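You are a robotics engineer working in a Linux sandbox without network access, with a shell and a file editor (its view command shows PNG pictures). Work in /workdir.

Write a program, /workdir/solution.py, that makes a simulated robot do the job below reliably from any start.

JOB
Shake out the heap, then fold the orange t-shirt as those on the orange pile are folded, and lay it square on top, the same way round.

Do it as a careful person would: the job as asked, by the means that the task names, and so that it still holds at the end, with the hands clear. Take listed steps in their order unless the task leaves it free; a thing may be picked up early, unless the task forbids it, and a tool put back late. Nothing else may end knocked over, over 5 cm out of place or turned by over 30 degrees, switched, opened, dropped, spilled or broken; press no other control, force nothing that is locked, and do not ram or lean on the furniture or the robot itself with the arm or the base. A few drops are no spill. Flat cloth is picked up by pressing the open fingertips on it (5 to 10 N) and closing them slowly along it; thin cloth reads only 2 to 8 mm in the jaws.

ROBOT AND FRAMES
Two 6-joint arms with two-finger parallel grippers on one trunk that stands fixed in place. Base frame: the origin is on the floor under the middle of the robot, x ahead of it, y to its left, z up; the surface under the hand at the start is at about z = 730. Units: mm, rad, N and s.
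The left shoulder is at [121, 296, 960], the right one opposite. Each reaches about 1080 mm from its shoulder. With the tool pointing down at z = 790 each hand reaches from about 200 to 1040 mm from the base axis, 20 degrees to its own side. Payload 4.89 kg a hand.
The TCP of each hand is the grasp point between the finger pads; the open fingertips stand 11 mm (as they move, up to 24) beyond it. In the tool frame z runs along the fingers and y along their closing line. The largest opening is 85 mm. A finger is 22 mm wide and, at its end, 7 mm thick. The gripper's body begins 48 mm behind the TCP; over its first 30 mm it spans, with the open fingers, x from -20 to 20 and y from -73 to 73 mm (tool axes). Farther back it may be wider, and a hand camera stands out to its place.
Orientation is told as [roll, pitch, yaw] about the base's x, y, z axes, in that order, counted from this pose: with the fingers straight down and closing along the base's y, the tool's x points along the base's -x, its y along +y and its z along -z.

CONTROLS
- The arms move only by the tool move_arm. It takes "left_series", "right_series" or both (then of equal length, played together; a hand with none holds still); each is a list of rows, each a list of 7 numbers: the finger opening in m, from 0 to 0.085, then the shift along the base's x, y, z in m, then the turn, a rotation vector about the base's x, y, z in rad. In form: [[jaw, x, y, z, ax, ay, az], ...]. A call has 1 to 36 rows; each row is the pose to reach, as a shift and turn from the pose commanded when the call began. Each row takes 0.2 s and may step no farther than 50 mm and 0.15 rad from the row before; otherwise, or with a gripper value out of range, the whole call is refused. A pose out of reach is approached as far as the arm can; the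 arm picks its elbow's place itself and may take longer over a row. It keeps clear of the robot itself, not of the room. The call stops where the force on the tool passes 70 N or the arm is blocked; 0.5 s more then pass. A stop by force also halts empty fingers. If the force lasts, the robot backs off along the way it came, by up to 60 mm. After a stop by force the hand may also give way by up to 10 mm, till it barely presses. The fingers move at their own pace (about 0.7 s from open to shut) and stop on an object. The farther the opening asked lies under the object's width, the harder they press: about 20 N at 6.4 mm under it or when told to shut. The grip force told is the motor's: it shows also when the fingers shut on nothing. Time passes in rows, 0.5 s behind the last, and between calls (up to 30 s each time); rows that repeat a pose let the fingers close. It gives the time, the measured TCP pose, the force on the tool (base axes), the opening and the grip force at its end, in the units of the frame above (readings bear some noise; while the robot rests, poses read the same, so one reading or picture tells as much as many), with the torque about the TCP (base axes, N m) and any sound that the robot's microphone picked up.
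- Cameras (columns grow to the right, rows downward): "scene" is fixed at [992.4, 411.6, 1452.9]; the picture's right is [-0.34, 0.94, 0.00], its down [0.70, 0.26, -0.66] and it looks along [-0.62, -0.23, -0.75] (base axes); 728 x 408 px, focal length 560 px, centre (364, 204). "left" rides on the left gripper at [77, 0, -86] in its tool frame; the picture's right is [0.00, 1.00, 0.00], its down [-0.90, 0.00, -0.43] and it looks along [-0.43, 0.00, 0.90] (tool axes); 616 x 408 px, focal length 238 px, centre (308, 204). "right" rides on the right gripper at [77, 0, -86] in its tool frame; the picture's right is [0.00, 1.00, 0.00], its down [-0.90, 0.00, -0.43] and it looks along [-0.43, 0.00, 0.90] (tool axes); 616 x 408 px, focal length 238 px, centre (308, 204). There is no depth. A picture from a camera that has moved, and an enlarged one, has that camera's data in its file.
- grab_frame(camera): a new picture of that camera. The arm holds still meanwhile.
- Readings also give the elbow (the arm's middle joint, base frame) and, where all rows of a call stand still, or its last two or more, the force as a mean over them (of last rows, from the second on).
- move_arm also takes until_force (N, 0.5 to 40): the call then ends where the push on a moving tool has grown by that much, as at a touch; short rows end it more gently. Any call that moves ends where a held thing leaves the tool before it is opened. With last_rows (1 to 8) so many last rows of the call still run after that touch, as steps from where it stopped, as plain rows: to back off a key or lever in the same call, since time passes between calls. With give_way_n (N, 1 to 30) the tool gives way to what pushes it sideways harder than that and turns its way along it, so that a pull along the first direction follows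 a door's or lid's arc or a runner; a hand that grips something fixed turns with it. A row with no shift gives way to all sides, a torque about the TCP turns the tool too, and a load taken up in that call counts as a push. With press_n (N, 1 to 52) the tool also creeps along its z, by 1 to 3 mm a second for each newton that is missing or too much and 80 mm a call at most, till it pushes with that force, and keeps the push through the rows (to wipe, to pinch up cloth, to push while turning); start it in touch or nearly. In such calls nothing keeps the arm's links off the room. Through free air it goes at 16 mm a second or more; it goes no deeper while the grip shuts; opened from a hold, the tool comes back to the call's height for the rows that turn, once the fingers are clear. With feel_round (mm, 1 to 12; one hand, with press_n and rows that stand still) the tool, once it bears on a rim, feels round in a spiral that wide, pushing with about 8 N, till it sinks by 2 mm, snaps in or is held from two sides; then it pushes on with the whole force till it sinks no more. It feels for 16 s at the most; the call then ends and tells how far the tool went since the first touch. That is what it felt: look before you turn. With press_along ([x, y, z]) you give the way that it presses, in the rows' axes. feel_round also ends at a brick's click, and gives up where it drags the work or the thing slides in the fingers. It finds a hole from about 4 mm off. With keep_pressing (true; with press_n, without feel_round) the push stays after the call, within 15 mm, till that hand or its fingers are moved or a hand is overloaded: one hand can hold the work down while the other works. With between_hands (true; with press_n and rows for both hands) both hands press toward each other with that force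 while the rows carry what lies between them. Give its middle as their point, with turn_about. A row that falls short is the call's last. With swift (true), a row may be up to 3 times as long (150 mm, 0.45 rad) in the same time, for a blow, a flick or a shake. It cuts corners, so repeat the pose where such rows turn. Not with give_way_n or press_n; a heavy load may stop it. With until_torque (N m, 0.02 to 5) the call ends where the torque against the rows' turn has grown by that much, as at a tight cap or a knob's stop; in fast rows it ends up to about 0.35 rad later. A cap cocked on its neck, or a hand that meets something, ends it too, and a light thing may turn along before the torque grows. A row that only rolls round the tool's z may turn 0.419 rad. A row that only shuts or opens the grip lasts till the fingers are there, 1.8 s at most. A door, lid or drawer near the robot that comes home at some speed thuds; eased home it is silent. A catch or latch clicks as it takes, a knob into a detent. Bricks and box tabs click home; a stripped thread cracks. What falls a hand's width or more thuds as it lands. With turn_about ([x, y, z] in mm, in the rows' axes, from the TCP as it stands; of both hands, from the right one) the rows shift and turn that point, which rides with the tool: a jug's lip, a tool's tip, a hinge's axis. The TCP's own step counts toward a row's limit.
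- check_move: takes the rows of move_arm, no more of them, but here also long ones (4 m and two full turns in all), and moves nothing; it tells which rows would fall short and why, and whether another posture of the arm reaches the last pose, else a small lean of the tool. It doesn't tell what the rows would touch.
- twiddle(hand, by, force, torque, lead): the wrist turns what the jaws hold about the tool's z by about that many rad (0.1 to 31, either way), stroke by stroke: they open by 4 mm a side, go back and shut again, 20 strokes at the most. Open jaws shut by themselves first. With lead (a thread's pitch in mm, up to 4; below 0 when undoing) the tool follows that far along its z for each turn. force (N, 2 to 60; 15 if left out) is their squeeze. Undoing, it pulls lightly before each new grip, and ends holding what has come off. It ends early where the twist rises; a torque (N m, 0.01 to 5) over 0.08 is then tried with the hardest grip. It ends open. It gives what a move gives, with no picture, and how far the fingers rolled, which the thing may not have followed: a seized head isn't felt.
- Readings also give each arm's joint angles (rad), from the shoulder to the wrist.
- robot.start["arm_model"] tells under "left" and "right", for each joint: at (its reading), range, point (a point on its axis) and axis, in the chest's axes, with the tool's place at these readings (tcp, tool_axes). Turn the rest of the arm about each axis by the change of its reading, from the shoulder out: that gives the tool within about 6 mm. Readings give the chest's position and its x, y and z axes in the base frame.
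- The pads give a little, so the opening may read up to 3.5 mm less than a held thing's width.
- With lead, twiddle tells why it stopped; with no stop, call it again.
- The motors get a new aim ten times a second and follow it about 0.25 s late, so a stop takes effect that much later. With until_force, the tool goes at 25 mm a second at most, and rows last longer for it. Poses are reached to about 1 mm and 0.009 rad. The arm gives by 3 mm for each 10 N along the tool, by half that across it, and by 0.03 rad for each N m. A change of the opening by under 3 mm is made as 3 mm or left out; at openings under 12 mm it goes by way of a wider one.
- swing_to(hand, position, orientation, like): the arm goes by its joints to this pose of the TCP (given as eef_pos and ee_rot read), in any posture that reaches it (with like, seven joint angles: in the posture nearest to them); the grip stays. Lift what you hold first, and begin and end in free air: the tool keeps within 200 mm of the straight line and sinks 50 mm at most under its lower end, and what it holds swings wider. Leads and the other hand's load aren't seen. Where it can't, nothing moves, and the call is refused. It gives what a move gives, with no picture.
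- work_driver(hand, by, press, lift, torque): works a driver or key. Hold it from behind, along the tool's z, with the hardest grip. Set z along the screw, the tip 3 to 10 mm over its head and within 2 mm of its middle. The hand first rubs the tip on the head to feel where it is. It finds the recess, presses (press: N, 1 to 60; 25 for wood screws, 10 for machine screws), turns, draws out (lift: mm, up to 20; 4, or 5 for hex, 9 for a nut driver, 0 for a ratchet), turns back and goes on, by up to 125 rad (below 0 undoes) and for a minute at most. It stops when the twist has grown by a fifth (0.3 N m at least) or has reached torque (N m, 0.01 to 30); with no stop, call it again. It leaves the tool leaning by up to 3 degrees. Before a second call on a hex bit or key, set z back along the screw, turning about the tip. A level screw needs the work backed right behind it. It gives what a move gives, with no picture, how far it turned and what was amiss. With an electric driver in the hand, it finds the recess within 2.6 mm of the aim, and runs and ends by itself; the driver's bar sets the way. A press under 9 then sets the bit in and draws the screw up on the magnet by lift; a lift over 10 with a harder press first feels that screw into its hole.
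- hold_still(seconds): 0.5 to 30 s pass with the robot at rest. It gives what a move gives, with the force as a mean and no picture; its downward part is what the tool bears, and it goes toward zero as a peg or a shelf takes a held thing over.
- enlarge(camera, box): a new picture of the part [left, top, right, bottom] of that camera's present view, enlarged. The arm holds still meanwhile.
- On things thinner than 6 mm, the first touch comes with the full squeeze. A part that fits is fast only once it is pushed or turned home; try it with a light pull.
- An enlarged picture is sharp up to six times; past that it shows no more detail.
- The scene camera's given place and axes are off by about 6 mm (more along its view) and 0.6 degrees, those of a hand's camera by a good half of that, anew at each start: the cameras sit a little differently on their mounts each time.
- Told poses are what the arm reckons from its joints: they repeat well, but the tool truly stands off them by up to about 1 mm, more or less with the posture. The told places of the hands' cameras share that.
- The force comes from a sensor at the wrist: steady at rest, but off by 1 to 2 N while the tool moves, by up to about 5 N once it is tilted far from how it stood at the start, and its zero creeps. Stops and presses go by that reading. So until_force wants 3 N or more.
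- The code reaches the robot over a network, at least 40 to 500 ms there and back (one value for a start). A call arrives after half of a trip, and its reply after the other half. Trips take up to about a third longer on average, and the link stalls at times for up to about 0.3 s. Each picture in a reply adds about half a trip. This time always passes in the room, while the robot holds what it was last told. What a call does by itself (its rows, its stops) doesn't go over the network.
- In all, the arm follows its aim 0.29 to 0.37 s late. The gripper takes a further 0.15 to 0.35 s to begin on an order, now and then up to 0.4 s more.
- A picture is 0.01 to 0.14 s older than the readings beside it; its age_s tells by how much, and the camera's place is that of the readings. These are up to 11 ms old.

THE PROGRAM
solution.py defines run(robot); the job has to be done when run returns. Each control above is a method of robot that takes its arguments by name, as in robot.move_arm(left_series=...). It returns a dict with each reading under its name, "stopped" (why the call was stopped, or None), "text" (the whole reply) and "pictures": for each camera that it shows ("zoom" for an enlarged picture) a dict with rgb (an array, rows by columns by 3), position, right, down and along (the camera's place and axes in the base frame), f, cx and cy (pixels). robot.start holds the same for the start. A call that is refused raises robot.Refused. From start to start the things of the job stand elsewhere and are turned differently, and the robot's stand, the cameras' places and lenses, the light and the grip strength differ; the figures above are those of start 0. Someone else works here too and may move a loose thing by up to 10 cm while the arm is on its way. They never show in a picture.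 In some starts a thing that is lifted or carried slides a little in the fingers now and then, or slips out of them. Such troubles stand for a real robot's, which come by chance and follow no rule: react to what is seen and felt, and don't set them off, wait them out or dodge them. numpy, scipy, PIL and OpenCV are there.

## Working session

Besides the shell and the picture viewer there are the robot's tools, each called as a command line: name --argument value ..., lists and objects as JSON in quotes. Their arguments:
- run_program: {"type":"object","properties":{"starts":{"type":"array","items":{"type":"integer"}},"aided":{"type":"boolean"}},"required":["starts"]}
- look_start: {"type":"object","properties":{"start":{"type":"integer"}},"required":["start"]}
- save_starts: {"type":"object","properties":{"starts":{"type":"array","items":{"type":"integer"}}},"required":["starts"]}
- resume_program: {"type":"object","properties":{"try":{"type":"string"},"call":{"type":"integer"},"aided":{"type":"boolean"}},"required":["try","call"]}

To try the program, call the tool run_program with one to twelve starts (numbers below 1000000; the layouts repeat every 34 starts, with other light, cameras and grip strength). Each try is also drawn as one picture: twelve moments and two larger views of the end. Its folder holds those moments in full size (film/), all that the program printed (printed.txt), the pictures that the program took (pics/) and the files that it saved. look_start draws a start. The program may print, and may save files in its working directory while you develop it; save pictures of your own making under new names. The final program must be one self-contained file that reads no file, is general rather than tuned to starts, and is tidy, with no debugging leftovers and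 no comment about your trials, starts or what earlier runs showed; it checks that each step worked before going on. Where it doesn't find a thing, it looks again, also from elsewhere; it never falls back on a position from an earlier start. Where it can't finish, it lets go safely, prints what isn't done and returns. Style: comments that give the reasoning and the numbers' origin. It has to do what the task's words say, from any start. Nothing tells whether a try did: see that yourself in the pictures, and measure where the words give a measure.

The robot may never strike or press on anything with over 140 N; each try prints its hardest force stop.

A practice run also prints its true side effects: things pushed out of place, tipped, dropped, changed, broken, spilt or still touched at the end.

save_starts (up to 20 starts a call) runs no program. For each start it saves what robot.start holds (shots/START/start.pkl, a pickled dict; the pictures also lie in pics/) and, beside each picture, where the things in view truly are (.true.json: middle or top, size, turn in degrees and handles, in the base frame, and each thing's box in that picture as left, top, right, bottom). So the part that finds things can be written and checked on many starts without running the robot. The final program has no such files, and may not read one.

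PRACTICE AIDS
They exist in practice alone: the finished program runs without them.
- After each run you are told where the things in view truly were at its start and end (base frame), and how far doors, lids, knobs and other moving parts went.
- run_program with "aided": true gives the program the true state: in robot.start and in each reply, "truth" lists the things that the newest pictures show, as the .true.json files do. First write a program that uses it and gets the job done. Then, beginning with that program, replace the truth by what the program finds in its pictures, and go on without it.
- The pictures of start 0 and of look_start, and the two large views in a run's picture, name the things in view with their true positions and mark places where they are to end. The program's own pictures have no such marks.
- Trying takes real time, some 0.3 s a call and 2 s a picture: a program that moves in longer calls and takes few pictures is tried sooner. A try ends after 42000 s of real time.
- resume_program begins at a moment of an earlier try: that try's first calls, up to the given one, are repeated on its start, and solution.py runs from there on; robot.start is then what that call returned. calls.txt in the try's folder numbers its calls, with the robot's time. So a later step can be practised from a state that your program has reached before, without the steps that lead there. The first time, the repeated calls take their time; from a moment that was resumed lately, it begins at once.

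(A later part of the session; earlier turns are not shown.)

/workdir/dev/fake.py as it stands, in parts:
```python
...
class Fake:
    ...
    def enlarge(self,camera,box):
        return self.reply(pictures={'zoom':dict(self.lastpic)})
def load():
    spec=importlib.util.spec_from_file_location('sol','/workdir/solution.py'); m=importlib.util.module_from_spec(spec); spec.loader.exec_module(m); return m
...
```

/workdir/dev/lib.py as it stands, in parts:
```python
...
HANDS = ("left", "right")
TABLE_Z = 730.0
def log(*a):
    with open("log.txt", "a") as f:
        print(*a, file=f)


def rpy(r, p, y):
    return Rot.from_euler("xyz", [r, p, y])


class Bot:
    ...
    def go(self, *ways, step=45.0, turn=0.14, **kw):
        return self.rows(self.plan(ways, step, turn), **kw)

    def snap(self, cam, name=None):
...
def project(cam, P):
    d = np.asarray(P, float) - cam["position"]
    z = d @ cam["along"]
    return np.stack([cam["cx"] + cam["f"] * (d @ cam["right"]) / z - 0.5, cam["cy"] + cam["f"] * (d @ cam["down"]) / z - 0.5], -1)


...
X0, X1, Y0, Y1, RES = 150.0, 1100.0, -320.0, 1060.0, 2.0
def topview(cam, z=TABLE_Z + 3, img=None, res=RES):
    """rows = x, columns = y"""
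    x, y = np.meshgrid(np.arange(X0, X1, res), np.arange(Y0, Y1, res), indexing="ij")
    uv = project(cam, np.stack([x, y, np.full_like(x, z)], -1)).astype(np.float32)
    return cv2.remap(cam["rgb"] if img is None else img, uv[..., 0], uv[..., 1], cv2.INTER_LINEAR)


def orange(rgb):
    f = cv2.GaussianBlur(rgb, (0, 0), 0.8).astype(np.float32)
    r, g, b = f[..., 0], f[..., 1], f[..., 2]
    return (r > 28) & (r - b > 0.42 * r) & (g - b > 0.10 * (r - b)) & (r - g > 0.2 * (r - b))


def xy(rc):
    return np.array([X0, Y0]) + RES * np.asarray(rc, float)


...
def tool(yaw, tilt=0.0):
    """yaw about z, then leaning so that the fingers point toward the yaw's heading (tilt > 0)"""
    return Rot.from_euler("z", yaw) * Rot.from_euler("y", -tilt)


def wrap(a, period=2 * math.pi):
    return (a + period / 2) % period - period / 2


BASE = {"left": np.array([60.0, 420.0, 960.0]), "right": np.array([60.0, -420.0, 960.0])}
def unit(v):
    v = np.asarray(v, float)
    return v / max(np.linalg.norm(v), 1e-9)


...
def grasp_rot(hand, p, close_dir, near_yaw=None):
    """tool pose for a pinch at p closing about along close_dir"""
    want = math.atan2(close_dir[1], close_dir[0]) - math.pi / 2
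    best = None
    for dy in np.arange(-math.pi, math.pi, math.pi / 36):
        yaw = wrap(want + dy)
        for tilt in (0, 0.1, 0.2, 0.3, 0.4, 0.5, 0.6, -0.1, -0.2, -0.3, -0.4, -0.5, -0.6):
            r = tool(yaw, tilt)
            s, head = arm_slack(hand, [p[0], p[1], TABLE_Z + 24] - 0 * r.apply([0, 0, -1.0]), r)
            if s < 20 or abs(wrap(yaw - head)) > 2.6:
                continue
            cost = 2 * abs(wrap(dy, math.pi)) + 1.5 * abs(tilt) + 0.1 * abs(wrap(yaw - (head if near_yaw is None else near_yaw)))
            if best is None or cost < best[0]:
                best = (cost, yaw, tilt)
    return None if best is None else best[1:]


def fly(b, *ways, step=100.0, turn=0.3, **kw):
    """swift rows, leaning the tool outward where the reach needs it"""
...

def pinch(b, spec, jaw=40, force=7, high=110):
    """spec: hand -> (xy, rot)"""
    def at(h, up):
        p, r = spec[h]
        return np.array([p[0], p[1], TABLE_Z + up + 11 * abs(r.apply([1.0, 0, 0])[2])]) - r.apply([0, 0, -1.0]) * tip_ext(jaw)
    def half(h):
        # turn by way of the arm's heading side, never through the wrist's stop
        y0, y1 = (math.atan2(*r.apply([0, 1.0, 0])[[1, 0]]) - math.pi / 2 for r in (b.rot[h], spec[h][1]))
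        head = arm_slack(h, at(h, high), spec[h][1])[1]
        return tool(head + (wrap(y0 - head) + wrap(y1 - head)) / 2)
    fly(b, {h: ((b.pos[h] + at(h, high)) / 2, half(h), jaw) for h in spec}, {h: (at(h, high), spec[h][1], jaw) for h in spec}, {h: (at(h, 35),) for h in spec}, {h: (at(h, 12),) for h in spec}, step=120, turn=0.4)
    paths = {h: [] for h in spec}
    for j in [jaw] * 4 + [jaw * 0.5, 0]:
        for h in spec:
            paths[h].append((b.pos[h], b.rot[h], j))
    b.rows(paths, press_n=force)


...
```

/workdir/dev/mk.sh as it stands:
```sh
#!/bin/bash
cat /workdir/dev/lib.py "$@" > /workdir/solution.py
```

View /workdir/view/a.png

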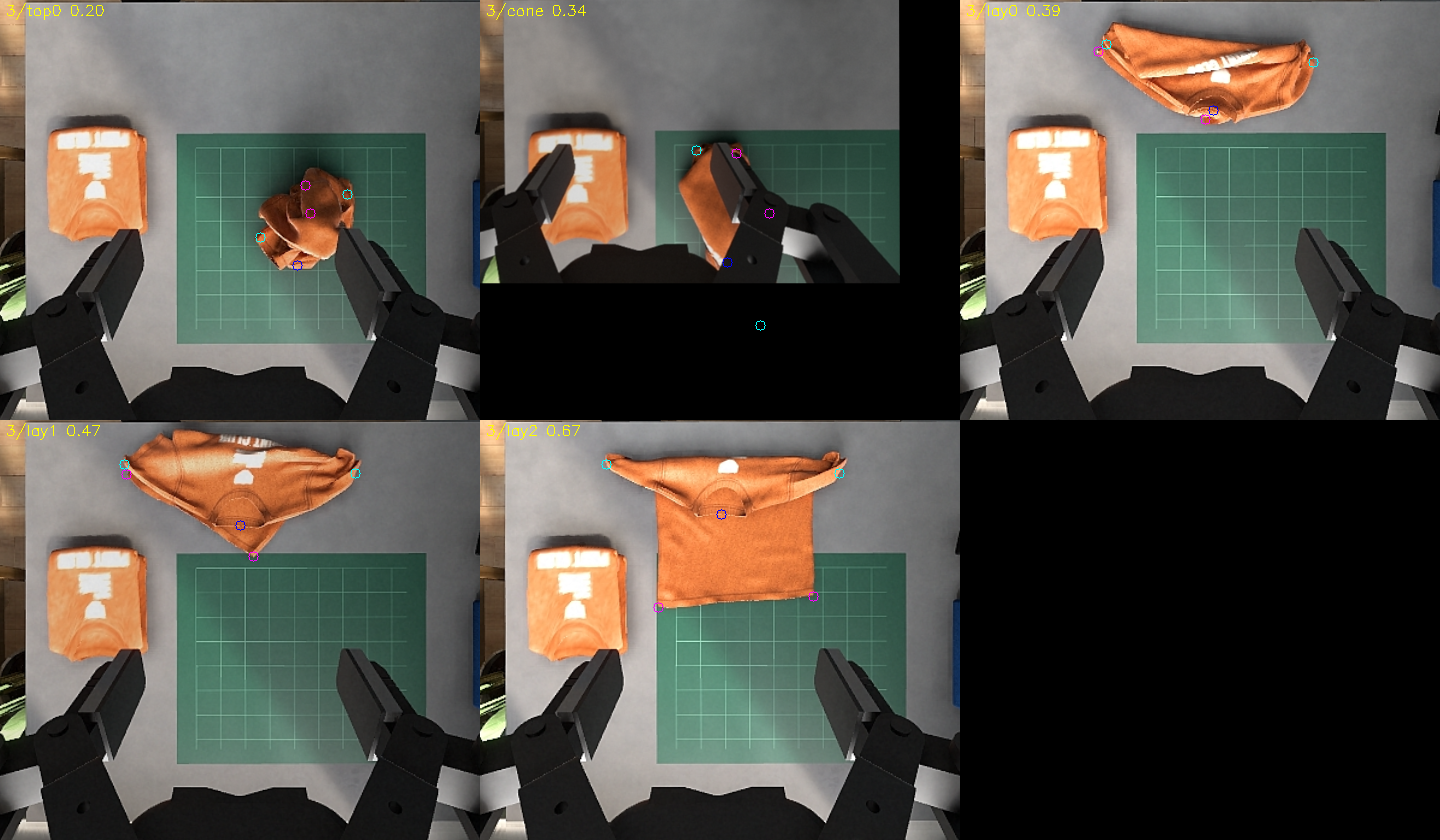

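View /workdir/start0/pics/000_scene.png

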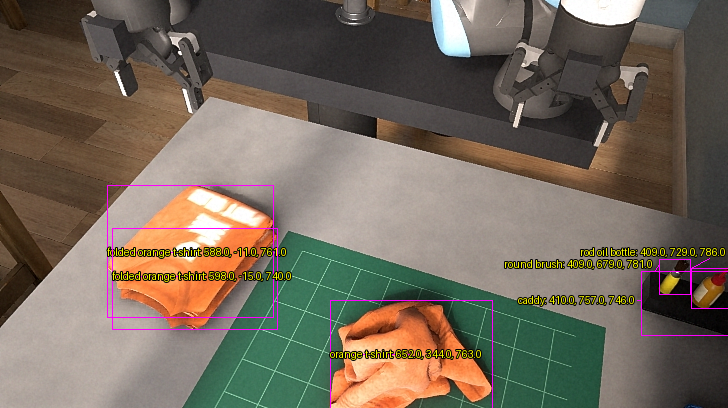

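```bash
cd /workdir; cat > dev/lay.py <<'E'
import json,numpy as np,math
def things(s):
    th={}
    for c in ('scene','left','right'):
        for t in json.load(open(f'/workdir/shots/{s}/pics/000_{c}.true.json'))['things']: th[(t['name'],tuple(t['centre']))]=t
    return list(th.values())
def corners(t):
    a=math.radians(t['yaw']); u=np.array([math.cos(a),math.sin(a)]); v=np.array([-u[1],u[0]])
    return np.array([t['centre'][:2]+i*u*t['size'][0]/2+j*v*t['size'][1]/2 for i,j in((1,1),(1,-1),(-1,-1),(-1,1))])
if __name__=='__main__':
  for s in range(34):
    T=things(s); heap=[t for t in T if t['name']=='orange t-shirt'][0]
    x0=220+50*round((heap['centre'][0]-655)/50)
    P=np.vstack([corners(t) for t in T if t['name'].startswith('folded')])
    top=max([t for t in T if t['name'].startswith('folded')],key=lambda t:t['centre'][2])
    out='%2d x0 %d heap %s pile %s yaw %d near %d edge %d'%(s,x0,heap['centre'][:2],top['centre'][:2],top['yaw'],P[:,0].min()-x0,P[:,1].max())
    for t in T:
        if t['name'] in('caddy',) or 'tray' in t['name']:
            C=corners(t); k=C[:,1].argmin(); out+=' | %s ymin %d at x0+%d (lane %d)'%(t['name'][:6],C[k,1],C[k,0]-x0,C[k,1]-P[:,1].max())
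    print(out)
E
python dev/lay.py; cat runs/006_start3/calls.txt | head -12 | cut -c1-200
```

```text
 0 x0 220 heap [652.0, 344.0] pile [588.0, -11.0] yaw -98 near 241 edge 98 | caddy ymin 656 at x0+214 (lane 558)
 1 x0 220 heap [650.0, 403.0] pile [606.0, 75.0] yaw -84 near 262 edge 183 | caddy ymin 745 at x0+186 (lane 562)
 2 x0 220 heap [650.0, 402.0] pile [586.0, 78.0] yaw -85 near 243 edge 184
 3 x0 220 heap [660.0, 418.0] pile [589.0, 0.0] yaw -89 near 252 edge 102 | caddy ymin 758 at x0+267 (lane 656) | tray ymin 755 at x0+580 (lane 652)
 4 x0 220 heap [652.0, 394.0] pile [593.0, 55.0] yaw -68 near 231 edge 190 | caddy ymin 638 at x0+247 (lane 447)
 5 x0 220 heap [658.0, 426.0] pile [583.0, 24.0] yaw -105 near 227 edge 150 | caddy ymin 666 at x0+296 (lane 516)
 6 x0 270 heap [708.0, 326.0] pile [638.0, -53.0] yaw -100 near 238 edge 61 | caddy ymin 538 at x0+177 (lane 476)
 7 x0 220 heap [650.0, 302.0] pile [605.0, -8.0] yaw -88 near 267 edge 93 | caddy ymin 624 at x0+211 (lane 531)
 8 x0 220 heap [658.0, 426.0] pile [582.0, 13.0] yaw -84 near 238 edge 123 | caddy ymin 647 at x0+196 (lane 524)
 9 x0 220 heap [660.0, 418.0] pile [579.0, -14.0] yaw -81 near 231 edge 103 | caddy ymin 754 at x0+206 (lane 650)
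10 x0 220 heap [652.0, 444.0] pile [583.0, 38.0] yaw -94 near 242 edge 142 | caddy ymin 734 at x0+172 (lane 591)
11 x0 320 heap [752.0, 394.0] pile [682.0, 11.0] yaw -68 near 220 edge 146 | caddy ymin 718 at x0+292 (lane 571)
12 x0 270 heap [708.0, 326.0] pile [641.0, -6.0] yaw -70 near 231 edge 126 | caddy ymin 564 at x0+174 (lane 437)
13 x0 220 heap [652.0, 394.0] pile [581.0, 57.0] yaw -100 near 231 edge 170 | caddy ymin 702 at x0+268 (lane 531)
14 x0 220 heap [650.0, 402.0] pile [586.0, 11.0] yaw -85 near 243 edge 116 | caddy ymin 683 at x0+287 (lane 567)
15 x0 220 heap [658.0, 426.0] pile [578.0, 49.0] yaw -84 near 234 edge 160
16 x0 220 heap [658.0, 426.0] pile [592.0, 1.0] yaw -82 near 245 edge 116 | caddy ymin 666 at x0+256 (lane 549) | tray ymin 755 at x0+580 (lane 638)
17 x0 220 heap [658.0, 426.0] pile [591.0, 60.0] yaw -69 near 230 edge 194
18 x0 220 heap [658.0, 426.0] pile [596.0, 71.0] yaw -86 near 255 edge 173 | caddy ymin 712 at x0+190 (lane 539)
19 x0 220 heap [658.0, 426.0] pile [591.0, 57.0] yaw -112 near 229 edge 195
20 x0 220 heap [650.0, 402.0] pile [582.0, 29.0] yaw -104 near 228 edge 151
21 x0 220 heap [658.0, 426.0] pile [567.0, 33.0] yaw -94 near 226 edge 137
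22 x0 220 heap [652.0, 394.0] pile [597.0, 61.0] yaw -94 near 256 edge 167 | caddy ymin 734 at x0+146 (lane 566)
23 x0 270 heap [700.0, 403.0] pile [633.0, 20.0] yaw -96 near 239 edge 126 | caddy ymin 795 at x0+221 (lane 668)
24 x0 270 heap [708.0, 426.0] pile [612.0, -3.0] yaw -95 near 219 edge 103 | caddy ymin 735 at x0+213 (lane 631)
25 x0 320 heap [750.0, 302.0] pile [662.0, -84.0] yaw -105 near 206 edge 39 | caddy ymin 666 at x0+244 (lane 626)
26 x0 270 heap [710.0, 368.0] pile [642.0, 4.0] yaw -73 near 234 edge 135 | caddy ymin 689 at x0+185 (lane 553)
27 x0 220 heap [658.0, 426.0] pile [604.0, 14.0] yaw -84 near 260 edge 122 | caddy ymin 694 at x0+181 (lane 572)
28 x0 220 heap [658.0, 376.0] pile [594.0, 69.0] yaw -66 near 230 edge 206 | caddy ymin 743 at x0+254 (lane 536)
29 x0 220 heap [660.0, 418.0] pile [593.0, 19.0] yaw -100 near 243 edge 134 | caddy ymin 734 at x0+174 (lane 599)
30 x0 220 heap [652.0, 394.0] pile [584.0, 17.0] yaw -76 near 230 edge 144 | caddy ymin 704 at x0+138 (lane 559)
31 x0 220 heap [650.0, 403.0] pile [583.0, 35.0] yaw -108 near 224 edge 163 | caddy ymin 689 at x0+272 (lane 525)
32 x0 220 heap [652.0, 294.0] pile [571.0, -89.0] yaw -106 near 214 edge 37 | caddy ymin 663 at x0+322 (lane 626) | tray ymin 655 at x0+580 (lane 617)
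33 x0 220 heap [651.0, 344.0] pile [600.0, 19.0] yaw -91 near 263 edge 123 | caddy ymin 598 at x0+255 (lane 475)
1 1.8 s move_arm
2 1.9 s grab_frame
3 4.1 s move_arm
4 8.6 s move_arm
5 15.4 s move_arm
6 15.5 s grab_frame
7 18.0 s move_arm
8 25.5 s move_arm
9 28.8 s move_arm
10 31.8 s move_arm
11 34.3 s move_arm
12 34.4 s grab_frame
```

```bash
cd /workdir; cat > dev/e6.py <<'E'
from scipy import ndimage as ndi

def shirt_mask(cam, S, z=738):
    m = topview(cam, z, orange(cam["rgb"]).astype(np.uint8) * 255) > 127
    x, y = np.meshgrid(np.arange(X0, X1, RES), np.arange(Y0, Y1, RES), indexing="ij")
    m &= (x > S["x0"] + 5) & (x < S["x0"] + 790) & (y > S["yc"] - 480) & (y < S["yc"] + 340)
    a = math.radians(S["yaw"])
    k = (cam["position"][2] - z) / (cam["position"][2] - 772)
    for c, s in ((np.array(S["c"][:2]), 1.0), (cam["position"][:2] + k * (np.array(S["c"][:2]) - cam["position"][:2]), k)):
        u = (x - c[0]) * math.cos(a) + (y - c[1]) * math.sin(a)
        v = -(x - c[0]) * math.sin(a) + (y - c[1]) * math.cos(a)
        m &= ~((abs(u) < 112 * s) & (abs(v) < 135 * s))
    m = ndi.binary_opening(m, iterations=1)
    lab, n = ndi.label(m)
    return ndi.binary_fill_holes(lab == 1 + np.argmax(ndi.sum(m, lab, range(1, n + 1))))

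def tee(cam):
    return [t for t in cam["truth"] if t["name"] == "orange t-shirt"][0]

def outward(P, tip, r=45):
    return unit(tip - P[np.linalg.norm(P - tip, axis=1) < r].mean(0))

def setup(robot):
    T = robot.start["truth"]
    top = max([t for t in T if t["name"].startswith("folded")], key=lambda t: t["centre"][2])
    heap = [t for t in T if t["name"] == "orange t-shirt"][0]
    x0 = 220 + 50 * round((heap["centre"][0] - 655) / 50)
    S = dict(c=top["centre"], yaw=top["yaw"], x0=x0, yc=heap["centre"][1])
    a = math.radians(top["yaw"] + 90)
    S["edge"] = top["centre"][1] + 8 + 95 * math.cos(a) + 115 * abs(math.sin(a))
    S["xn"] = max(x0 + 70, 345)
    return S

def look(b, S, name, zoom=True, y=400):
    x0, e = S["x0"], S["edge"]
    ways = []
    up = {h: (b.pos[h] + [0, 0, 70],) for h in HANDS if b.pos[h][2] < 850}
    if up:
        ways.append(up)
    ways.append({"left": ([x0 + 330, e + y + 33, 1230], rpy(0, 0.44, math.pi / 2), 85), "right": ([x0 + 130, e - 300, 1000], tool(0.5), 40)})
    fly(b, *ways, step=130, turn=0.4)
    cam = b.snap("left", name)
    if zoom:
        z = b.r.enlarge(camera="left", box=[115, 0, 501, 256])["pictures"]["zoom"]
        b.n += 1
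        z["truth"] = cam["truth"]
        pickle.dump(z, open(name + "z.pkl", "wb"))
    return cam

def shake(hands, at, n=2):
    ways = [{"n": 1}]
    for k in range(n):
        ways += [{h: (at[h] - [0, 0, 130],) for h in hands}, {h: (at[h],) for h in hands}]
    return [dict(w, step=140) for w in ways] + [{"n": 1}]

def single(b, S, P, tip):
    x0, e = S["x0"], S["edge"]
    out = outward(P, tip)
    yl, tl = grasp_rot("left", tip, out)
    pinch(b, {"left": (tip - 10 * out, tool(yl, tl))})
    p, c = b.pos["left"], P.mean(0)
    hi = np.array([max(x0 + 90, 330), e + 20, 1370])
    end = np.array([hi[0] + 390, e + 400, 768])
    along = math.atan2(*(end - hi)[[1, 0]])
    yl2 = yl + wrap(along - math.atan2(out[1], out[0]))
    if abs(yl2) > 2.4:
        yl2 -= math.copysign(math.pi, yl2)
    fly(b, {"left": (p + [0, 0, 60],), "step": 35}, {"left": ([(c[0] + hi[0]) / 2, e + 200, 1150], tool((yl + yl2) / 2))}, {"left": (hi, tool(yl2)), "right": ([x0 + 60, e - 420, 950],)}, *shake(["left"], {"left": hi}), {"n": 1},
        {"left": (hi - [0, 0, 90],)}, {"left": (end,), "step": 70}, {"left": (None, None, 36)}, step=90)

def spread(b, S, pts, outs, hang, yc, tag, away=False, known=None, x_end=None, extra=40):
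    spec, yaws = {}, {}
    order = np.argsort([q[1] - 0.3 * q[0] for q in pts])
    for h, i in zip(("right", "left"), order):
        g = grasp_rot(h, pts[i], outs[i], 0.0)
        if g is None:
            log("out of reach", h, pts[i])
            return False
        yaws[h] = g[0]
        spec[h] = (pts[i] - 11 * outs[i], tool(*g))
    pinch(b, spec)
    pl, pr = b.pos["left"][:2], b.pos["right"][:2]
    d0 = np.linalg.norm(pl - pr)
    ang = math.atan2(*(pl - pr)[::-1])
    mid0 = (pl + pr) / 2
    d = d0 - 15
    top = TABLE_Z + hang + 90
    sg = 1 if away else -1
    end = np.array([x_end, yc])
    start = end - [sg * (hang + extra), 0]
    mid1 = np.array([np.clip(start[0], 420, 700), yc])
    def pose(mid, a, d, z):
        e = np.array([math.cos(a), math.sin(a)]) * d / 2
        return {"left": ([*(mid + e), z], tool(yaws["left"] + a - ang)), "right": ([*(mid - e), z], tool(yaws["right"] + a - ang))}
    ways = [{h: (b.pos[h] + [0, 0, 40],) for h in HANDS}, pose(mid0, ang, d, 900)]
    for f in (0.25, 0.5, 0.75, 1):
        ways.append(pose(mid0 + f * (mid1 - mid0), ang + f * (math.pi / 2 - ang), d, 900 + (top - 900) * min(1, 1.5 * f)))
    fly(b, *ways, {"n": 1}, step=90)
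    b.go({"right": (b.pos["right"] - [0, 140, 0],)}, step=10, until_force=3.5)
    d = np.linalg.norm(b.pos["left"] - b.pos["right"])
    log("taut at", d, "from", d0)
    d -= 14
    P = pose(mid1, math.pi / 2, d, top)
    at = {h: np.array(P[h][0]) for h in HANDS}
    fly(b, P, *shake(HANDS, at), pose(start, math.pi / 2, d, top), {"n": 2}, step=90)
    b.snap("scene", tag + "_hs")
    fly(b, pose(start + [sg * 10, 0], math.pi / 2, d, TABLE_Z + hang + 20), pose(end - [sg * 40, 0], math.pi / 2, d, TABLE_Z + 50), dict(pose(end, math.pi / 2, d, TABLE_Z + 36), step=30), {h: (None, None, 36) for h in HANDS}, step=60)
    return True

def exposed(P, m, q):
    """the silhouette's tip at q, if there is one"""
    near = P[np.linalg.norm(P - q, axis=1) < 40]
    return len(near) * RES ** 2 < 0.42 * math.pi * 40 ** 2 and len(near) > 20

def white(cam, m):
    t = topview(cam, 738).astype(int)
    return int(((t.min(2) > 0.72 * t.max(2)) & ndi.binary_erosion(m, iterations=4)).sum() * RES ** 2)

def fold(b, p, q, k, land, name, start=12, rot=None):
    d = unit(q - p)
    r = np.linalg.norm(q - p) / 2
    yaw, tilt = grasp_rot("left", p, d, 1.0)
    pinch(b, {"left": (p, tool(yaw, tilt))}, start=start)
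    ways = []
    n = max(6, int(r / 14))
    for t in np.linspace(0, math.pi, n + 1)[1:]:
        ways.append({"left": ([*((p + q) / 2 - d * r * math.cos(t)), TABLE_Z + 26 + land * t / math.pi + k * r * math.sin(t)],)})
    b.go(*ways, {"n": 1}, step=49)
    log(name, "held", b.last["left_opening"])
    b.go({"left": (None, None, 30)})

def run(robot):
    b = Bot(robot)
    S = setup(robot)
    V = VARIANTS[tuple(S["c"][:2])]
    x0, e, xn = S["x0"], S["edge"], S["xn"]
    log(S, V)
    did = None
    for k in range(9):
        cam = look(b, S, "lay%d" % k)
        t = tee(cam)
        m = shirt_mask(cam, S)
        P = xy(np.argwhere(m))
        C = np.array(t["own_corners"])[:, :2]
        neck = np.array(t["neck"][:2])
        ex = [exposed(P, m, q) for q in C]
        H = P[cv2.convexHull(P.astype(np.float32), returnPoints=False)[:, 0]]
        D = np.linalg.norm(H[:, None] - H[None], axis=2)
        i, j = np.unravel_index(D.argmax(), D.shape)
        w = white(cam, m)
        log("state", k, did, "open", t["lies_open"], "exposed", ex, "diam", D.max(), "white", w, "area", len(P) * RES ** 2)
        if did == "hem" and t["lies_open"] > 0.8 and w < 600:
            break
        if b.last["clock"] > 135:
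            return
        if ex[0] and ex[1] and np.linalg.norm(C[0] - C[1]) > 270:
            u = unit([C[0][1] - C[1][1], C[1][0] - C[0][0]])
            far = (u * np.sign(u @ (C[:2].mean(0) - P.mean(0))))[0] > 0
            down = (w < 600) if did == "hem" else (w > 600)
            away = far == down
            if spread(b, S, C[:2], [outward(P, q) for q in C[:2]], 440, e + 255, "hem%d" % k, away, x_end=xn + 425 if away else xn, extra=30 if away else 60):
                did = "hem"
                continue
        if did == "ends" and ex[2] and ex[3] and np.linalg.norm(C[2] - C[3]) > 380:
            if spread(b, S, C[2:], [outward(P, q) for q in C[2:]], 330, e + 195, "slv%d" % k, x_end=xn):
                did = "sleeves"
                continue
        if did == "single" and D.max() > 440:
            if spread(b, S, [H[i], H[j]], [outward(P, H[i]), outward(P, H[j])], 330, e + 195, "end%d" % k, x_end=xn):
                did = "ends"
                continue
        ref = np.array([x0 + 490, e + 400]) if did == "single" else P.mean(0)
        ok = P[np.linalg.norm(P - BASE["left"][:2], axis=1) > 290]
        single(b, S, P, ok[np.argmax(np.linalg.norm(ok - ref, axis=1))])
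        did = "single"
    else:
        return
    hem = C[:2].mean(0)
    u = unit(neck - hem)
    v = np.array([-u[1], u[0]])
    U, W = (P - hem) @ u, (P - hem) @ v
    L = U[abs(W) < 90].max()
    log("flat: length", L, "hem", np.linalg.norm(C[0] - C[1]), "axis", u, "sleeves", (C[2:] - hem) @ u, (C[2:] - hem) @ v)
    half = 88
    for side in (1, -1):
        sl = (side * W > 185)
        tip = C[2:][np.argmax(side * (C[2:] - hem) @ v)]
        ps = P[sl].mean(0) if sl.sum() > 50 else tip
        ps = (ps + tip) / 2 if V["grip"] == "tip" else ps + side * v * 8
        hc = C[:2][np.argmax(side * (C[:2] - hem) @ v)]
        ph = hc + 18 * u - 10 * side * v
        for name, p in (("sleeve", ps), ("hem", ph))[::V["order"]]:
            q = p - 2 * v * ((p - hem) @ v - side * half)
            if b.pos["left"][2] < 850:
                fly(b, {"left": (b.pos["left"] + [0, 0, 70],)})
            fold(b, p, q, V["k"], 14, name)
        look(b, S, "side%d" % (side > 0))
    cam = look(b, S, "strip", False)
    P = xy(np.argwhere(shirt_mask(cam, S)))
    t = tee(cam)
    U, W = (P - hem) @ u, (P - hem) @ v
    mid = (np.percentile(W, 2) + np.percentile(W, 98)) / 2
    sel = abs(W - mid) < 12
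    pc, ph = hem + v * mid + u * (U[sel].max() - 12), hem + v * mid + u * (U[sel].min() + 12)
    if V["half"] == "collar":
        fold(b, pc, ph, 0.5, 24, "half", 20)
        a = -u
    else:
        fold(b, ph, pc, 0.5, 24, "half", 20)
        a = u
    cam = look(b, S, "pack")
    P = xy(np.argwhere(shirt_mask(cam, S, 748)))
    c = P.mean(0)
    U, W = (P - c) @ a, (P - c) @ v
    sel = abs(W) < 12
    Lp = U.max() - U.min()
    log("pack", Lp, W.max() - W.min(), t["top_z"])
    sg = 1 if V["carry"] == "collar" else -1
    reach = (sg * U[sel]).max() - 16
    p = c + sg * a * reach
    A = np.array([math.cos(math.radians(S["yaw"] + 90)), math.sin(math.radians(S["yaw"] + 90))])
    flip = -1 if V["half"] == "hem" else 1
    turn = wrap(math.atan2(A[1], A[0]) - math.atan2(*(flip * a)[::-1]))
    yaw = wrap(math.atan2(a[1], a[0]) - math.pi / 2, math.pi)
    yaw = min((yaw - math.pi, yaw, yaw + math.pi), key=lambda y: max(abs(y), abs(y + turn)))
    pinch(b, {"left": (p, tool(yaw))}, start=35, jaw=V["jaw"])
    hang = reach + Lp / 2
    pc = np.array(S["c"][:2])
    A = A * sg
    begin = pc - A * (Lp / 2 + 25)
    b.go({"left": ([*(p - sg * a * 25), 840],)}, {"left": ([*(p - sg * a * hang * 0.7), 796 + hang + 30],)}, {"left": ([*begin, 796 + hang + 30], tool(yaw + turn / 2)), "step": 40}, {"left": (None, tool(yaw + turn))}, {"n": 2})
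    log("carry held", b.last["left_opening"])
    b.snap("scene", "carry_hs")
    b.go({"left": ([*begin, 796 + hang - 5],)}, {"left": ([*(pc + A * (reach - 25)), 796 + 30],)}, {"left": ([*(pc + A * reach), 796 + 12],), "step": 20}, {"n": 1}, step=35)
    b.go({"left": (None, None, 40)})
    b.go({"left": (b.pos["left"] + [0, 0, 80],)})
    fly(b, {"left": ([pc[0] + 60, pc[1] + 30, 1050], rpy(0, 0.44, 0), 85)})
    b.snap("left", "final")

VARIANTS = {
    (588, -11): dict(grip="mid", order=1, k=0.7, half="collar", carry="collar", jaw=40),
    (589, 0): dict(grip="tip", order=1, k=0.5, half="collar", carry="fold", jaw=50),
    (579, -14): dict(grip="mid", order=-1, k=0.7, half="hem", carry="collar", jaw=50),
    (583, 38): dict(grip="tip", order=-1, k=0.7, half="collar", carry="collar", jaw=55),
    (633, 20): dict(grip="mid", order=1, k=0.9, half="hem", carry="collar", jaw=40),
    (662, -84): dict(grip="mid", order=1, k=0.5, half="collar", carry="collar", jaw=50),
}
E
python - <<'E'
import re
s=open('/workdir/dev/lib.py').read()
s=s.replace("def pinch(b, spec, jaw=40, force=7, high=110):","def pinch(b, spec, jaw=40, force=7, high=110, start=12):")
s=s.replace("{h: (at(h, 35),) for h in spec}, {h: (at(h, 12),) for h in spec}","{h: (at(h, start + 23),) for h in spec}, {h: (at(h, start),) for h in spec}")
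open('/workdir/dev/lib.py','w').write(s)
E
dev/mk.sh dev/e6.py
cat > /tmp/t.py <<'E'
import sys; sys.path.insert(0,'/workdir/dev')
import fake, pickle, numpy as np, cv2, os
from lib import *
# synthetic flat shirt picture for the fake robot
def synth(name, hem, u, src='006_start3/top0.pkl'):
    c=pickle.load(open('/workdir/runs/'+src,'rb'))
    v=np.array([-u[1],u[0]]); hem=np.array(hem); u=np.array(u)
    T=[(0,156),(250,156),(235,200),(325,240),(405,150),(435,60),(435,-60),(405,-150),(325,-240),(235,-200),(250,-156),(0,-156)]
    W=np.array([[*(hem+a*u+b*v),735] for a,b in T])
    c['rgb']=np.full_like(c['rgb'],120); cv2.fillPoly(c['rgb'],[project(c,W).astype(np.int32)],(220,120,60))
    for t in c['truth']:
        if t['name']=='orange t-shirt': t['own_corners']=W[[0,-1,3,8]].tolist(); t['neck']=[*(hem+430*u),735]; t['lies_open']=0.98
    os.makedirs('/workdir/runs/syn',exist_ok=True); pickle.dump(c,open('/workdir/runs/syn/'+name,'wb'))
synth('a.pkl',(780,360),(-1,0)); synth('b.pkl',(345,360),(1,0))
for last in ('syn/a.pkl','syn/b.pkl'):
  for st in (3,0,9,10):
    print(st,last); fake.go(st,['006_start3/top0.pkl','005_start3/top1.pkl','006_start3/lay2.pkl','006_start3/lay2.pkl',last])
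os.system('grep -v "^call\|^snap" /tmp/fk/log.txt')
E
python /tmp/t.py
```

```text
{'c': [583.0, 38.0, 761.0], 'yaw': -94.0, 'x0': 220, 'yc': 444.0, 'edge': 148.7905792552577, 'xn': 345} {'grip': 'tip', 'order': -1, 'k': 0.7, 'half': 'collar', 'carry': 'collar', 'jaw': 55}
state 0 None open 0.2 exposed [False, False, False, False] diam 222.39604313026794 white 88 area 27424.0
state 1 single open 0.32 exposed [True, False, False, False] diam 426.2769053092133 white 24 area 42488.0
state 2 single open 0.67 exposed [True, True, True, True] diam 495.3624935337757 white 0 area 97304.0
taut at 323.42007193468373 from 296.4589853588519
state 3 hem open 0.98 exposed [True, True, True, True] diam 508.5666131393212 white 0 area 148860.0
flat: length 433.0 hem 312.0 axis [1. 0.] sleeves [325. 325.] [ 240. -240.]
hem held 4
sleeve held 4
hem held 4
sleeve held 4
half held 4
pack 426.0 448.0 848.0
carry held 4
3 syn/a.pkl
REACH left 18 [ 755.  145. 1230.] 1 -1.37
REACH left 19 [ 773.  110. 1230.] -23 -1.33
REACH left 20 [ 791.   75. 1230.] -48 -1.29
REACH left 21 [ 809.   39. 1230.] -74 -1.25
REACH left 22 [ 827.    4. 1230.] -101 -1.22
REACH left 23 [ 827.    4. 1230.] -101 -1.21
REACH left 24 [ 827.    4. 1230.] -101 -1.21
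REACH left 25 [ 827.    4. 1230.] -101 -1.21
REACH left 0 [ 827.    4. 1195.] -82 -1.21
REACH left 1 [ 802.    4. 1172.] -51 -1.2
REACH left 2 [ 776.    3. 1149.] -20 -1.19
clock 117.99999999999999
0 syn/a.pkl
clock 116.39999999999999
9 syn/a.pkl
clock 117.99999999999999
10 syn/a.pkl
REACH right 1 [ 844.  249. 1251.] -24 0.14
REACH right 2 [ 843.  249. 1246.] -91 0.11
REACH right 3 [ 842.  249. 1241.] -27 0.14
clock 118.0
3 syn/b.pkl
REACH left 22 [ 746.   86. 1229.] -11 0.65
REACH left 23 [ 773.   59. 1229.] -40 0.55
REACH left 24 [ 800.   31. 1229.] -70 0.45
REACH left 25 [ 827.    4. 1229.] -101 0.35
REACH left 26 [ 827.    4. 1229.] -101 0.22
REACH left 27 [ 827.    4. 1229.] -101 0.09
REACH left 28 [ 827.    4. 1229.] -101 -0.04
REACH left 29 [ 827.    4. 1229.] -101 -0.17
REACH left 30 [ 827.    4. 1229.] -101 -0.3
REACH left 31 [ 827.    4. 1229.] -101 -0.43
REACH left 32 [ 827.    4. 1229.] -101 -0.56
REACH left 33 [ 827.    4. 1229.] -101 -0.69
REACH left 34 [ 827.    4. 1229.] -101 -0.82
REACH left 35 [ 827.    4. 1229.] -101 -0.95
REACH left 0 [ 827.    4. 1230.] -101 -1.08
REACH left 1 [ 827.    4. 1230.] -101 -1.21
REACH left 2 [ 827.    4. 1230.] -101 -1.21
REACH left 3 [ 827.    4. 1230.] -101 -1.21
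REACH left 0 [ 827.    4. 1194.] -82 -1.21
REACH left 1 [ 802.    4. 1171.] -51 -1.2
REACH left 2 [ 777.    3. 1148.] -20 -1.19
clock 120.6
0 syn/b.pkl
clock 120.8
9 syn/b.pkl
clock 119.39999999999999
10 syn/b.pkl
REACH right 1 [ 844.  249. 1251.] -24 0.14
REACH right 2 [ 843.  249. 1246.] -91 0.11
REACH right 3 [ 842.  249. 1241.] -27 0.14
clock 122.2/tmp/t.py:18: SyntaxWarning: invalid escape sequence '\|'
  os.system('grep -v "^call\|^snap" /tmp/fk/log.txt')
```

```bash
cd /workdir; python - <<'E'
s=open('/workdir/dev/lib.py').read()
s=s.replace("            if s < 20 or abs(wrap(yaw - head)) > 2.6:","            if s < 20 or abs(wrap(yaw - head)) > 2.6 or np.linalg.norm(np.asarray(p)[:2] + 242 * r.apply([0, 0, 1.0])[:2] - BASE[hand][:2]) < 290:")
open('/workdir/dev/lib.py','w').write(s)
s=open('/workdir/dev/e6.py').read()
s=s.replace("top = TABLE_Z + hang + 90","top = TABLE_Z + hang + 65").replace("extra=30 if away else 60","extra=30 if away else 45")
open('/workdir/dev/e6.py','w').write(s)
E
dev/mk.sh dev/e6.py; python /tmp/t.py 2>&1 | grep -v "1230\|1229" | head -40
```

```text
/tmp/t.py:18: SyntaxWarning: invalid escape sequence '\|'
  os.system('grep -v "^call\|^snap" /tmp/fk/log.txt')
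{'c': [583.0, 38.0, 761.0], 'yaw': -94.0, 'x0': 220, 'yc': 444.0, 'edge': 148.7905792552577, 'xn': 345} {'grip': 'tip', 'order': -1, 'k': 0.7, 'half': 'collar', 'carry': 'collar', 'jaw': 55}
state 0 None open 0.2 exposed [False, False, False, False] diam 222.39604313026794 white 88 area 27424.0
state 1 single open 0.32 exposed [True, False, False, False] diam 426.2769053092133 white 24 area 42488.0
state 2 single open 0.67 exposed [True, True, True, True] diam 495.3624935337757 white 0 area 97304.0
taut at 323.42007193468373 from 296.4589853588519
state 3 hem open 0.98 exposed [True, True, True, True] diam 508.5666131393212 white 0 area 148860.0
flat: length 433.0 hem 312.0 axis [1. 0.] sleeves [325. 325.] [ 240. -240.]
hem held 4
sleeve held 4
hem held 4
sleeve held 4
half held 4
pack 426.0 448.0 848.0
carry held 4
3 syn/a.pkl
REACH left 0 [ 827.    4. 1195.] -82 -1.21
REACH left 1 [ 802.    4. 1172.] -51 -1.2
REACH left 2 [ 776.    3. 1149.] -20 -1.19
clock 117.8
0 syn/a.pkl
clock 116.19999999999999
9 syn/a.pkl
clock 117.79999999999998
10 syn/a.pkl
clock 117.0
3 syn/b.pkl
REACH left 0 [ 827.    4. 1194.] -82 -1.21
REACH left 1 [ 802.    4. 1171.] -51 -1.2
REACH left 2 [ 777.    3. 1148.] -20 -1.19
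clock 120.39999999999999
0 syn/b.pkl
clock 120.60000000000001
9 syn/b.pkl
clock 119.2
10 syn/b.pkl
clock 121.2
```

run_program --starts '[0,3,9,10,23,25]' --aided true

```text
start 0: the program ran to its end; ended at 153 s after 55 calls; force stops 0; side effects: none; picture: runs/009_start0/film.png
truly, at the start (base frame, mm): orange t-shirt middle [652.0, 344.0, 763.0], its own corners (two of the hem, then the upper outer ends) [[647.0, 300.0, 731.0], [641.0, 355.0, 732.0], [646.0, 460.0, 731.0], [715.0, 317.0, 733.0]], the middle of its top edge [649.0, 377.0, 782.0], 18% lying open; folded orange t-shirt middle [588.0, -11.0, 761.0], turned -98.0 degrees; folded orange t-shirt middle [598.0, -15.0, 740.0], turned -100.0 degrees; round brush middle [409.0, 679.0, 781.0], turned -91.0 degrees; rod oil bottle middle [409.0, 729.0, 786.0], turned -91.0 degrees; sheet cleaner bottle middle [410.0, 783.0, 789.0], turned -91.0 degrees; caddy middle [410.0, 757.0, 746.0], turned -91.0 degrees
truly, at the end (base frame, mm): orange t-shirt middle [544.0, 350.0, 734.0], its own corners (two of the hem, then the upper outer ends) [[341.0, 526.0, 743.0], [320.0, 249.0, 744.0], [627.0, 98.0, 739.0], [670.0, 572.0, 741.0]], the middle of its top edge [738.0, 330.0, 732.0], 94% lying open; folded orange t-shirt middle [588.0, -11.0, 761.0], turned -98.0 degrees; folded orange t-shirt middle [598.0, -15.0, 740.0], turned -100.0 degrees

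start 3: the program crashed; ended at 166 s after 76 calls; force stops 1, the hardest at 70 N; side effects: none; picture: runs/009_start3/film.png
truly, at the start (base frame, mm): orange t-shirt middle [660.0, 418.0, 764.0], its own corners (two of the hem, then the upper outer ends) [[590.0, 410.0, 732.0], [647.0, 421.0, 731.0], [694.0, 321.0, 731.0], [608.0, 494.0, 731.0]], the middle of its top edge [750.0, 395.0, 732.0], 20% lying open; folded orange t-shirt middle [589.0, 0.0, 761.0], turned -89.0 degrees; round brush middle [467.0, 785.0, 781.0], turned -102.0 degrees; folded orange t-shirt middle [599.0, 4.0, 740.0], turned -92.0 degrees; rod oil bottle middle [477.0, 834.0, 786.0], turned -102.0 degrees; sheet cleaner bottle middle [489.0, 887.0, 789.0], turned -102.0 degrees; caddy middle [483.0, 862.0, 746.0], turned -102.0 degrees; glue stick middle [499.0, 938.0, 778.0], turned -102.0 degrees; tray middle [690.0, 890.0, 745.0], turned -90.0 degrees; towel middle [720.0, 895.0, 753.0], its own corners [[709.0, 906.0, 735.0], [659.0, 794.0, 739.0], [746.0, 815.0, 735.0], [771.0, 1014.0, 735.0]], 27% lying open
truly, at the end (base frame, mm): orange t-shirt middle [525.0, 359.0, 740.0], its own corners (two of the hem, then the upper outer ends) [[336.0, 315.0, 754.0], [395.0, 398.0, 748.0], [602.0, 337.0, 744.0], [643.0, 354.0, 742.0]], the middle of its top edge [717.0, 354.0, 732.0], 48% lying open; folded orange t-shirt middle [589.0, 0.0, 761.0], turned -89.0 degrees; folded orange t-shirt middle [599.0, 4.0, 740.0], turned -92.0 degrees
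Traceback (most recent call last):
  File "solution.py", line 466, in run
    b.go({"left": ([*(p - sg * a * 25), 840],)}, {"left": ([*(p - sg * a * hang * 0.7), 796 + hang + 30],)}, {"left": ([*begin, 796 + hang + 30], tool(yaw + turn / 2)), "step": 40}, {"left": (None, tool(yaw + turn))}, {"n": 2})
    ~~~~^^^^^^^^^^^^^^^^^^^^^^^^^^^^^^^^^^^^^^^^^^^^^^^^^^^^^^^^^^^^^^^^^^^^^^^^^^^^^^^^^^^^^^^^^^^^^^^^^^^^^^^^^^^^^^^^^^^^^^^^^^^^^^^^^^^^^^^^^^^^^^^^^^^^^^^^^^^^^^^^^^^^^^^^^^^^^^^^^^^^^^^^^^^^^^^^^^^^^^^^^^^^^^^^^^^^^^^^^^^
  File "solution.py", line 79, in go
    return self.rows(self.plan(ways, step, turn), **kw)
           ~~~~~~~~~^^^^^^^^^^^^^^^^^^^^^^^^^^^^^^^^^^^
  File "solution.py", line 42, in rows
    self.last = self.r.move_arm(**args, **kw)
                ~~~~~~~~~~~~~~~^^^^^^^^^^^^^^
Refused: row 1 steps farther than a row can; nothing moved

start 9: the program ran to its end; ended at 154 s after 55 calls; force stops 0; side effects: none; picture: runs/009_start9/film.png
truly, at the start (base frame, mm): orange t-shirt middle [660.0, 418.0, 764.0], its own corners (two of the hem, then the upper outer ends) [[590.0, 410.0, 732.0], [647.0, 421.0, 731.0], [694.0, 321.0, 731.0], [608.0, 494.0, 731.0]], the middle of its top edge [750.0, 395.0, 732.0], 20% lying open; folded orange t-shirt middle [579.0, -14.0, 761.0], turned -81.0 degrees; folded orange t-shirt middle [590.0, -2.0, 740.0], turned -84.0 degrees; round brush middle [403.0, 780.0, 781.0], turned -98.0 degrees; rod oil bottle middle [410.0, 829.0, 786.0], turned -98.0 degrees; sheet cleaner bottle middle [418.0, 883.0, 789.0], turned -98.0 degrees; caddy middle [415.0, 857.0, 746.0], turned -98.0 degrees
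truly, at the end (base frame, mm): orange t-shirt middle [430.0, 332.0, 735.0], its own corners (two of the hem, then the upper outer ends) [[475.0, 369.0, 735.0], [343.0, 574.0, 739.0], [650.0, 423.0, 740.0], [290.0, 107.0, 739.0]], the middle of its top edge [539.0, 188.0, 732.0], 72% lying open; folded orange t-shirt middle [579.0, -14.0, 761.0], turned -81.0 degrees; folded orange t-shirt middle [590.0, -2.0, 740.0], turned -84.0 degrees

start 10: the program ran to its end; ended at 154 s after 51 calls; force stops 0; side effects: none; picture: runs/009_start10/film.png
truly, at the start (base frame, mm): orange t-shirt middle [652.0, 444.0, 763.0], its own corners (two of the hem, then the upper outer ends) [[647.0, 400.0, 731.0], [641.0, 455.0, 732.0], [646.0, 560.0, 731.0], [715.0, 417.0, 733.0]], the middle of its top edge [649.0, 477.0, 782.0], 18% lying open; round brush middle [372.0, 762.0, 781.0], turned -103.0 degrees; rod oil bottle middle [384.0, 811.0, 786.0], turned -103.0 degrees; sheet cleaner bottle middle [396.0, 863.0, 789.0], turned -103.0 degrees; caddy middle [390.0, 838.0, 746.0], turned -103.0 degrees; folded orange t-shirt middle [583.0, 38.0, 761.0], turned -94.0 degrees; glue stick middle [408.0, 914.0, 778.0], turned -103.0 degrees; folded orange t-shirt middle [593.0, 37.0, 740.0], turned -96.0 degrees
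truly, at the end (base frame, mm): orange t-shirt middle [529.0, 373.0, 744.0], its own corners (two of the hem, then the upper outer ends) [[599.0, 377.0, 731.0], [344.0, 290.0, 732.0], [393.0, 213.0, 738.0], [702.0, 553.0, 734.0]], the middle of its top edge [520.0, 390.0, 742.0], 39% lying open; folded orange t-shirt middle [583.0, 38.0, 761.0], turned -94.0 degrees; folded orange t-shirt middle [593.0, 37.0, 740.0], turned -96.0 degrees

start 23: the program ran to its end; ended at 230 s after 87 calls; force stops 1, the hardest at 70 N; side effects: none; picture: runs/009_start23/film.png
truly, at the start (base frame, mm): orange t-shirt middle [700.0, 403.0, 764.0], its own corners (two of the hem, then the upper outer ends) [[770.0, 410.0, 732.0], [713.0, 399.0, 731.0], [666.0, 499.0, 731.0], [752.0, 326.0, 731.0]], the middle of its top edge [610.0, 425.0, 732.0], 20% lying open; folded orange t-shirt middle [633.0, 20.0, 761.0], turned -96.0 degrees; folded orange t-shirt middle [643.0, 17.0, 740.0], turned -98.0 degrees; round brush middle [477.0, 827.0, 781.0], turned -115.0 degrees; rod oil bottle middle [498.0, 872.0, 786.0], turned -115.0 degrees; sheet cleaner bottle middle [521.0, 921.0, 789.0], turned -115.0 degrees; caddy middle [510.0, 897.0, 746.0], turned -115.0 degrees
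truly, at the end (base frame, mm): orange t-shirt middle [567.0, 96.0, 767.0], its own corners (two of the hem, then the upper outer ends) [[666.0, 48.0, 776.0], [575.0, -22.0, 791.0], [578.0, 169.0, 753.0], [500.0, 147.0, 748.0]], the middle of its top edge [502.0, 247.0, 732.0], 31% lying open; folded orange t-shirt middle [633.0, 20.0, 761.0], turned -96.0 degrees; folded orange t-shirt middle [643.0, 17.0, 740.0], turned -98.0 degrees

start 25: the program ran to its end; ended at 144 s after 51 calls; force stops 0; side effects: none; picture: runs/009_start25/film.png
truly, at the start (base frame, mm): orange t-shirt middle [750.0, 302.0, 764.0], its own corners (two of the hem, then the upper outer ends) [[820.0, 310.0, 732.0], [763.0, 299.0, 731.0], [716.0, 399.0, 731.0], [802.0, 226.0, 731.0]], the middle of its top edge [660.0, 325.0, 732.0], 20% lying open; round brush middle [576.0, 699.0, 781.0], turned -58.0 degrees; rod oil bottle middle [549.0, 741.0, 786.0], turned -58.0 degrees; folded orange t-shirt middle [662.0, -84.0, 761.0], turned -105.0 degrees; sheet cleaner bottle middle [520.0, 787.0, 789.0], turned -58.0 degrees; folded orange t-shirt middle [671.0, -84.0, 740.0], turned -107.0 degrees; caddy middle [534.0, 765.0, 746.0], turned -58.0 degrees; glue stick middle [493.0, 831.0, 778.0], turned -58.0 degrees
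truly, at the end (base frame, mm): orange t-shirt middle [464.0, 225.0, 736.0], its own corners (two of the hem, then the upper outer ends) [[568.0, 264.0, 741.0], [380.0, 484.0, 732.0], [642.0, 352.0, 731.0], [394.0, -34.0, 741.0]], the middle of its top edge [570.0, 101.0, 735.0], 59% lying open; folded orange t-shirt middle [662.0, -84.0, 761.0], turned -105.0 degrees; folded orange t-shirt middle [671.0, -84.0, 740.0], turned -107.0 degrees
```

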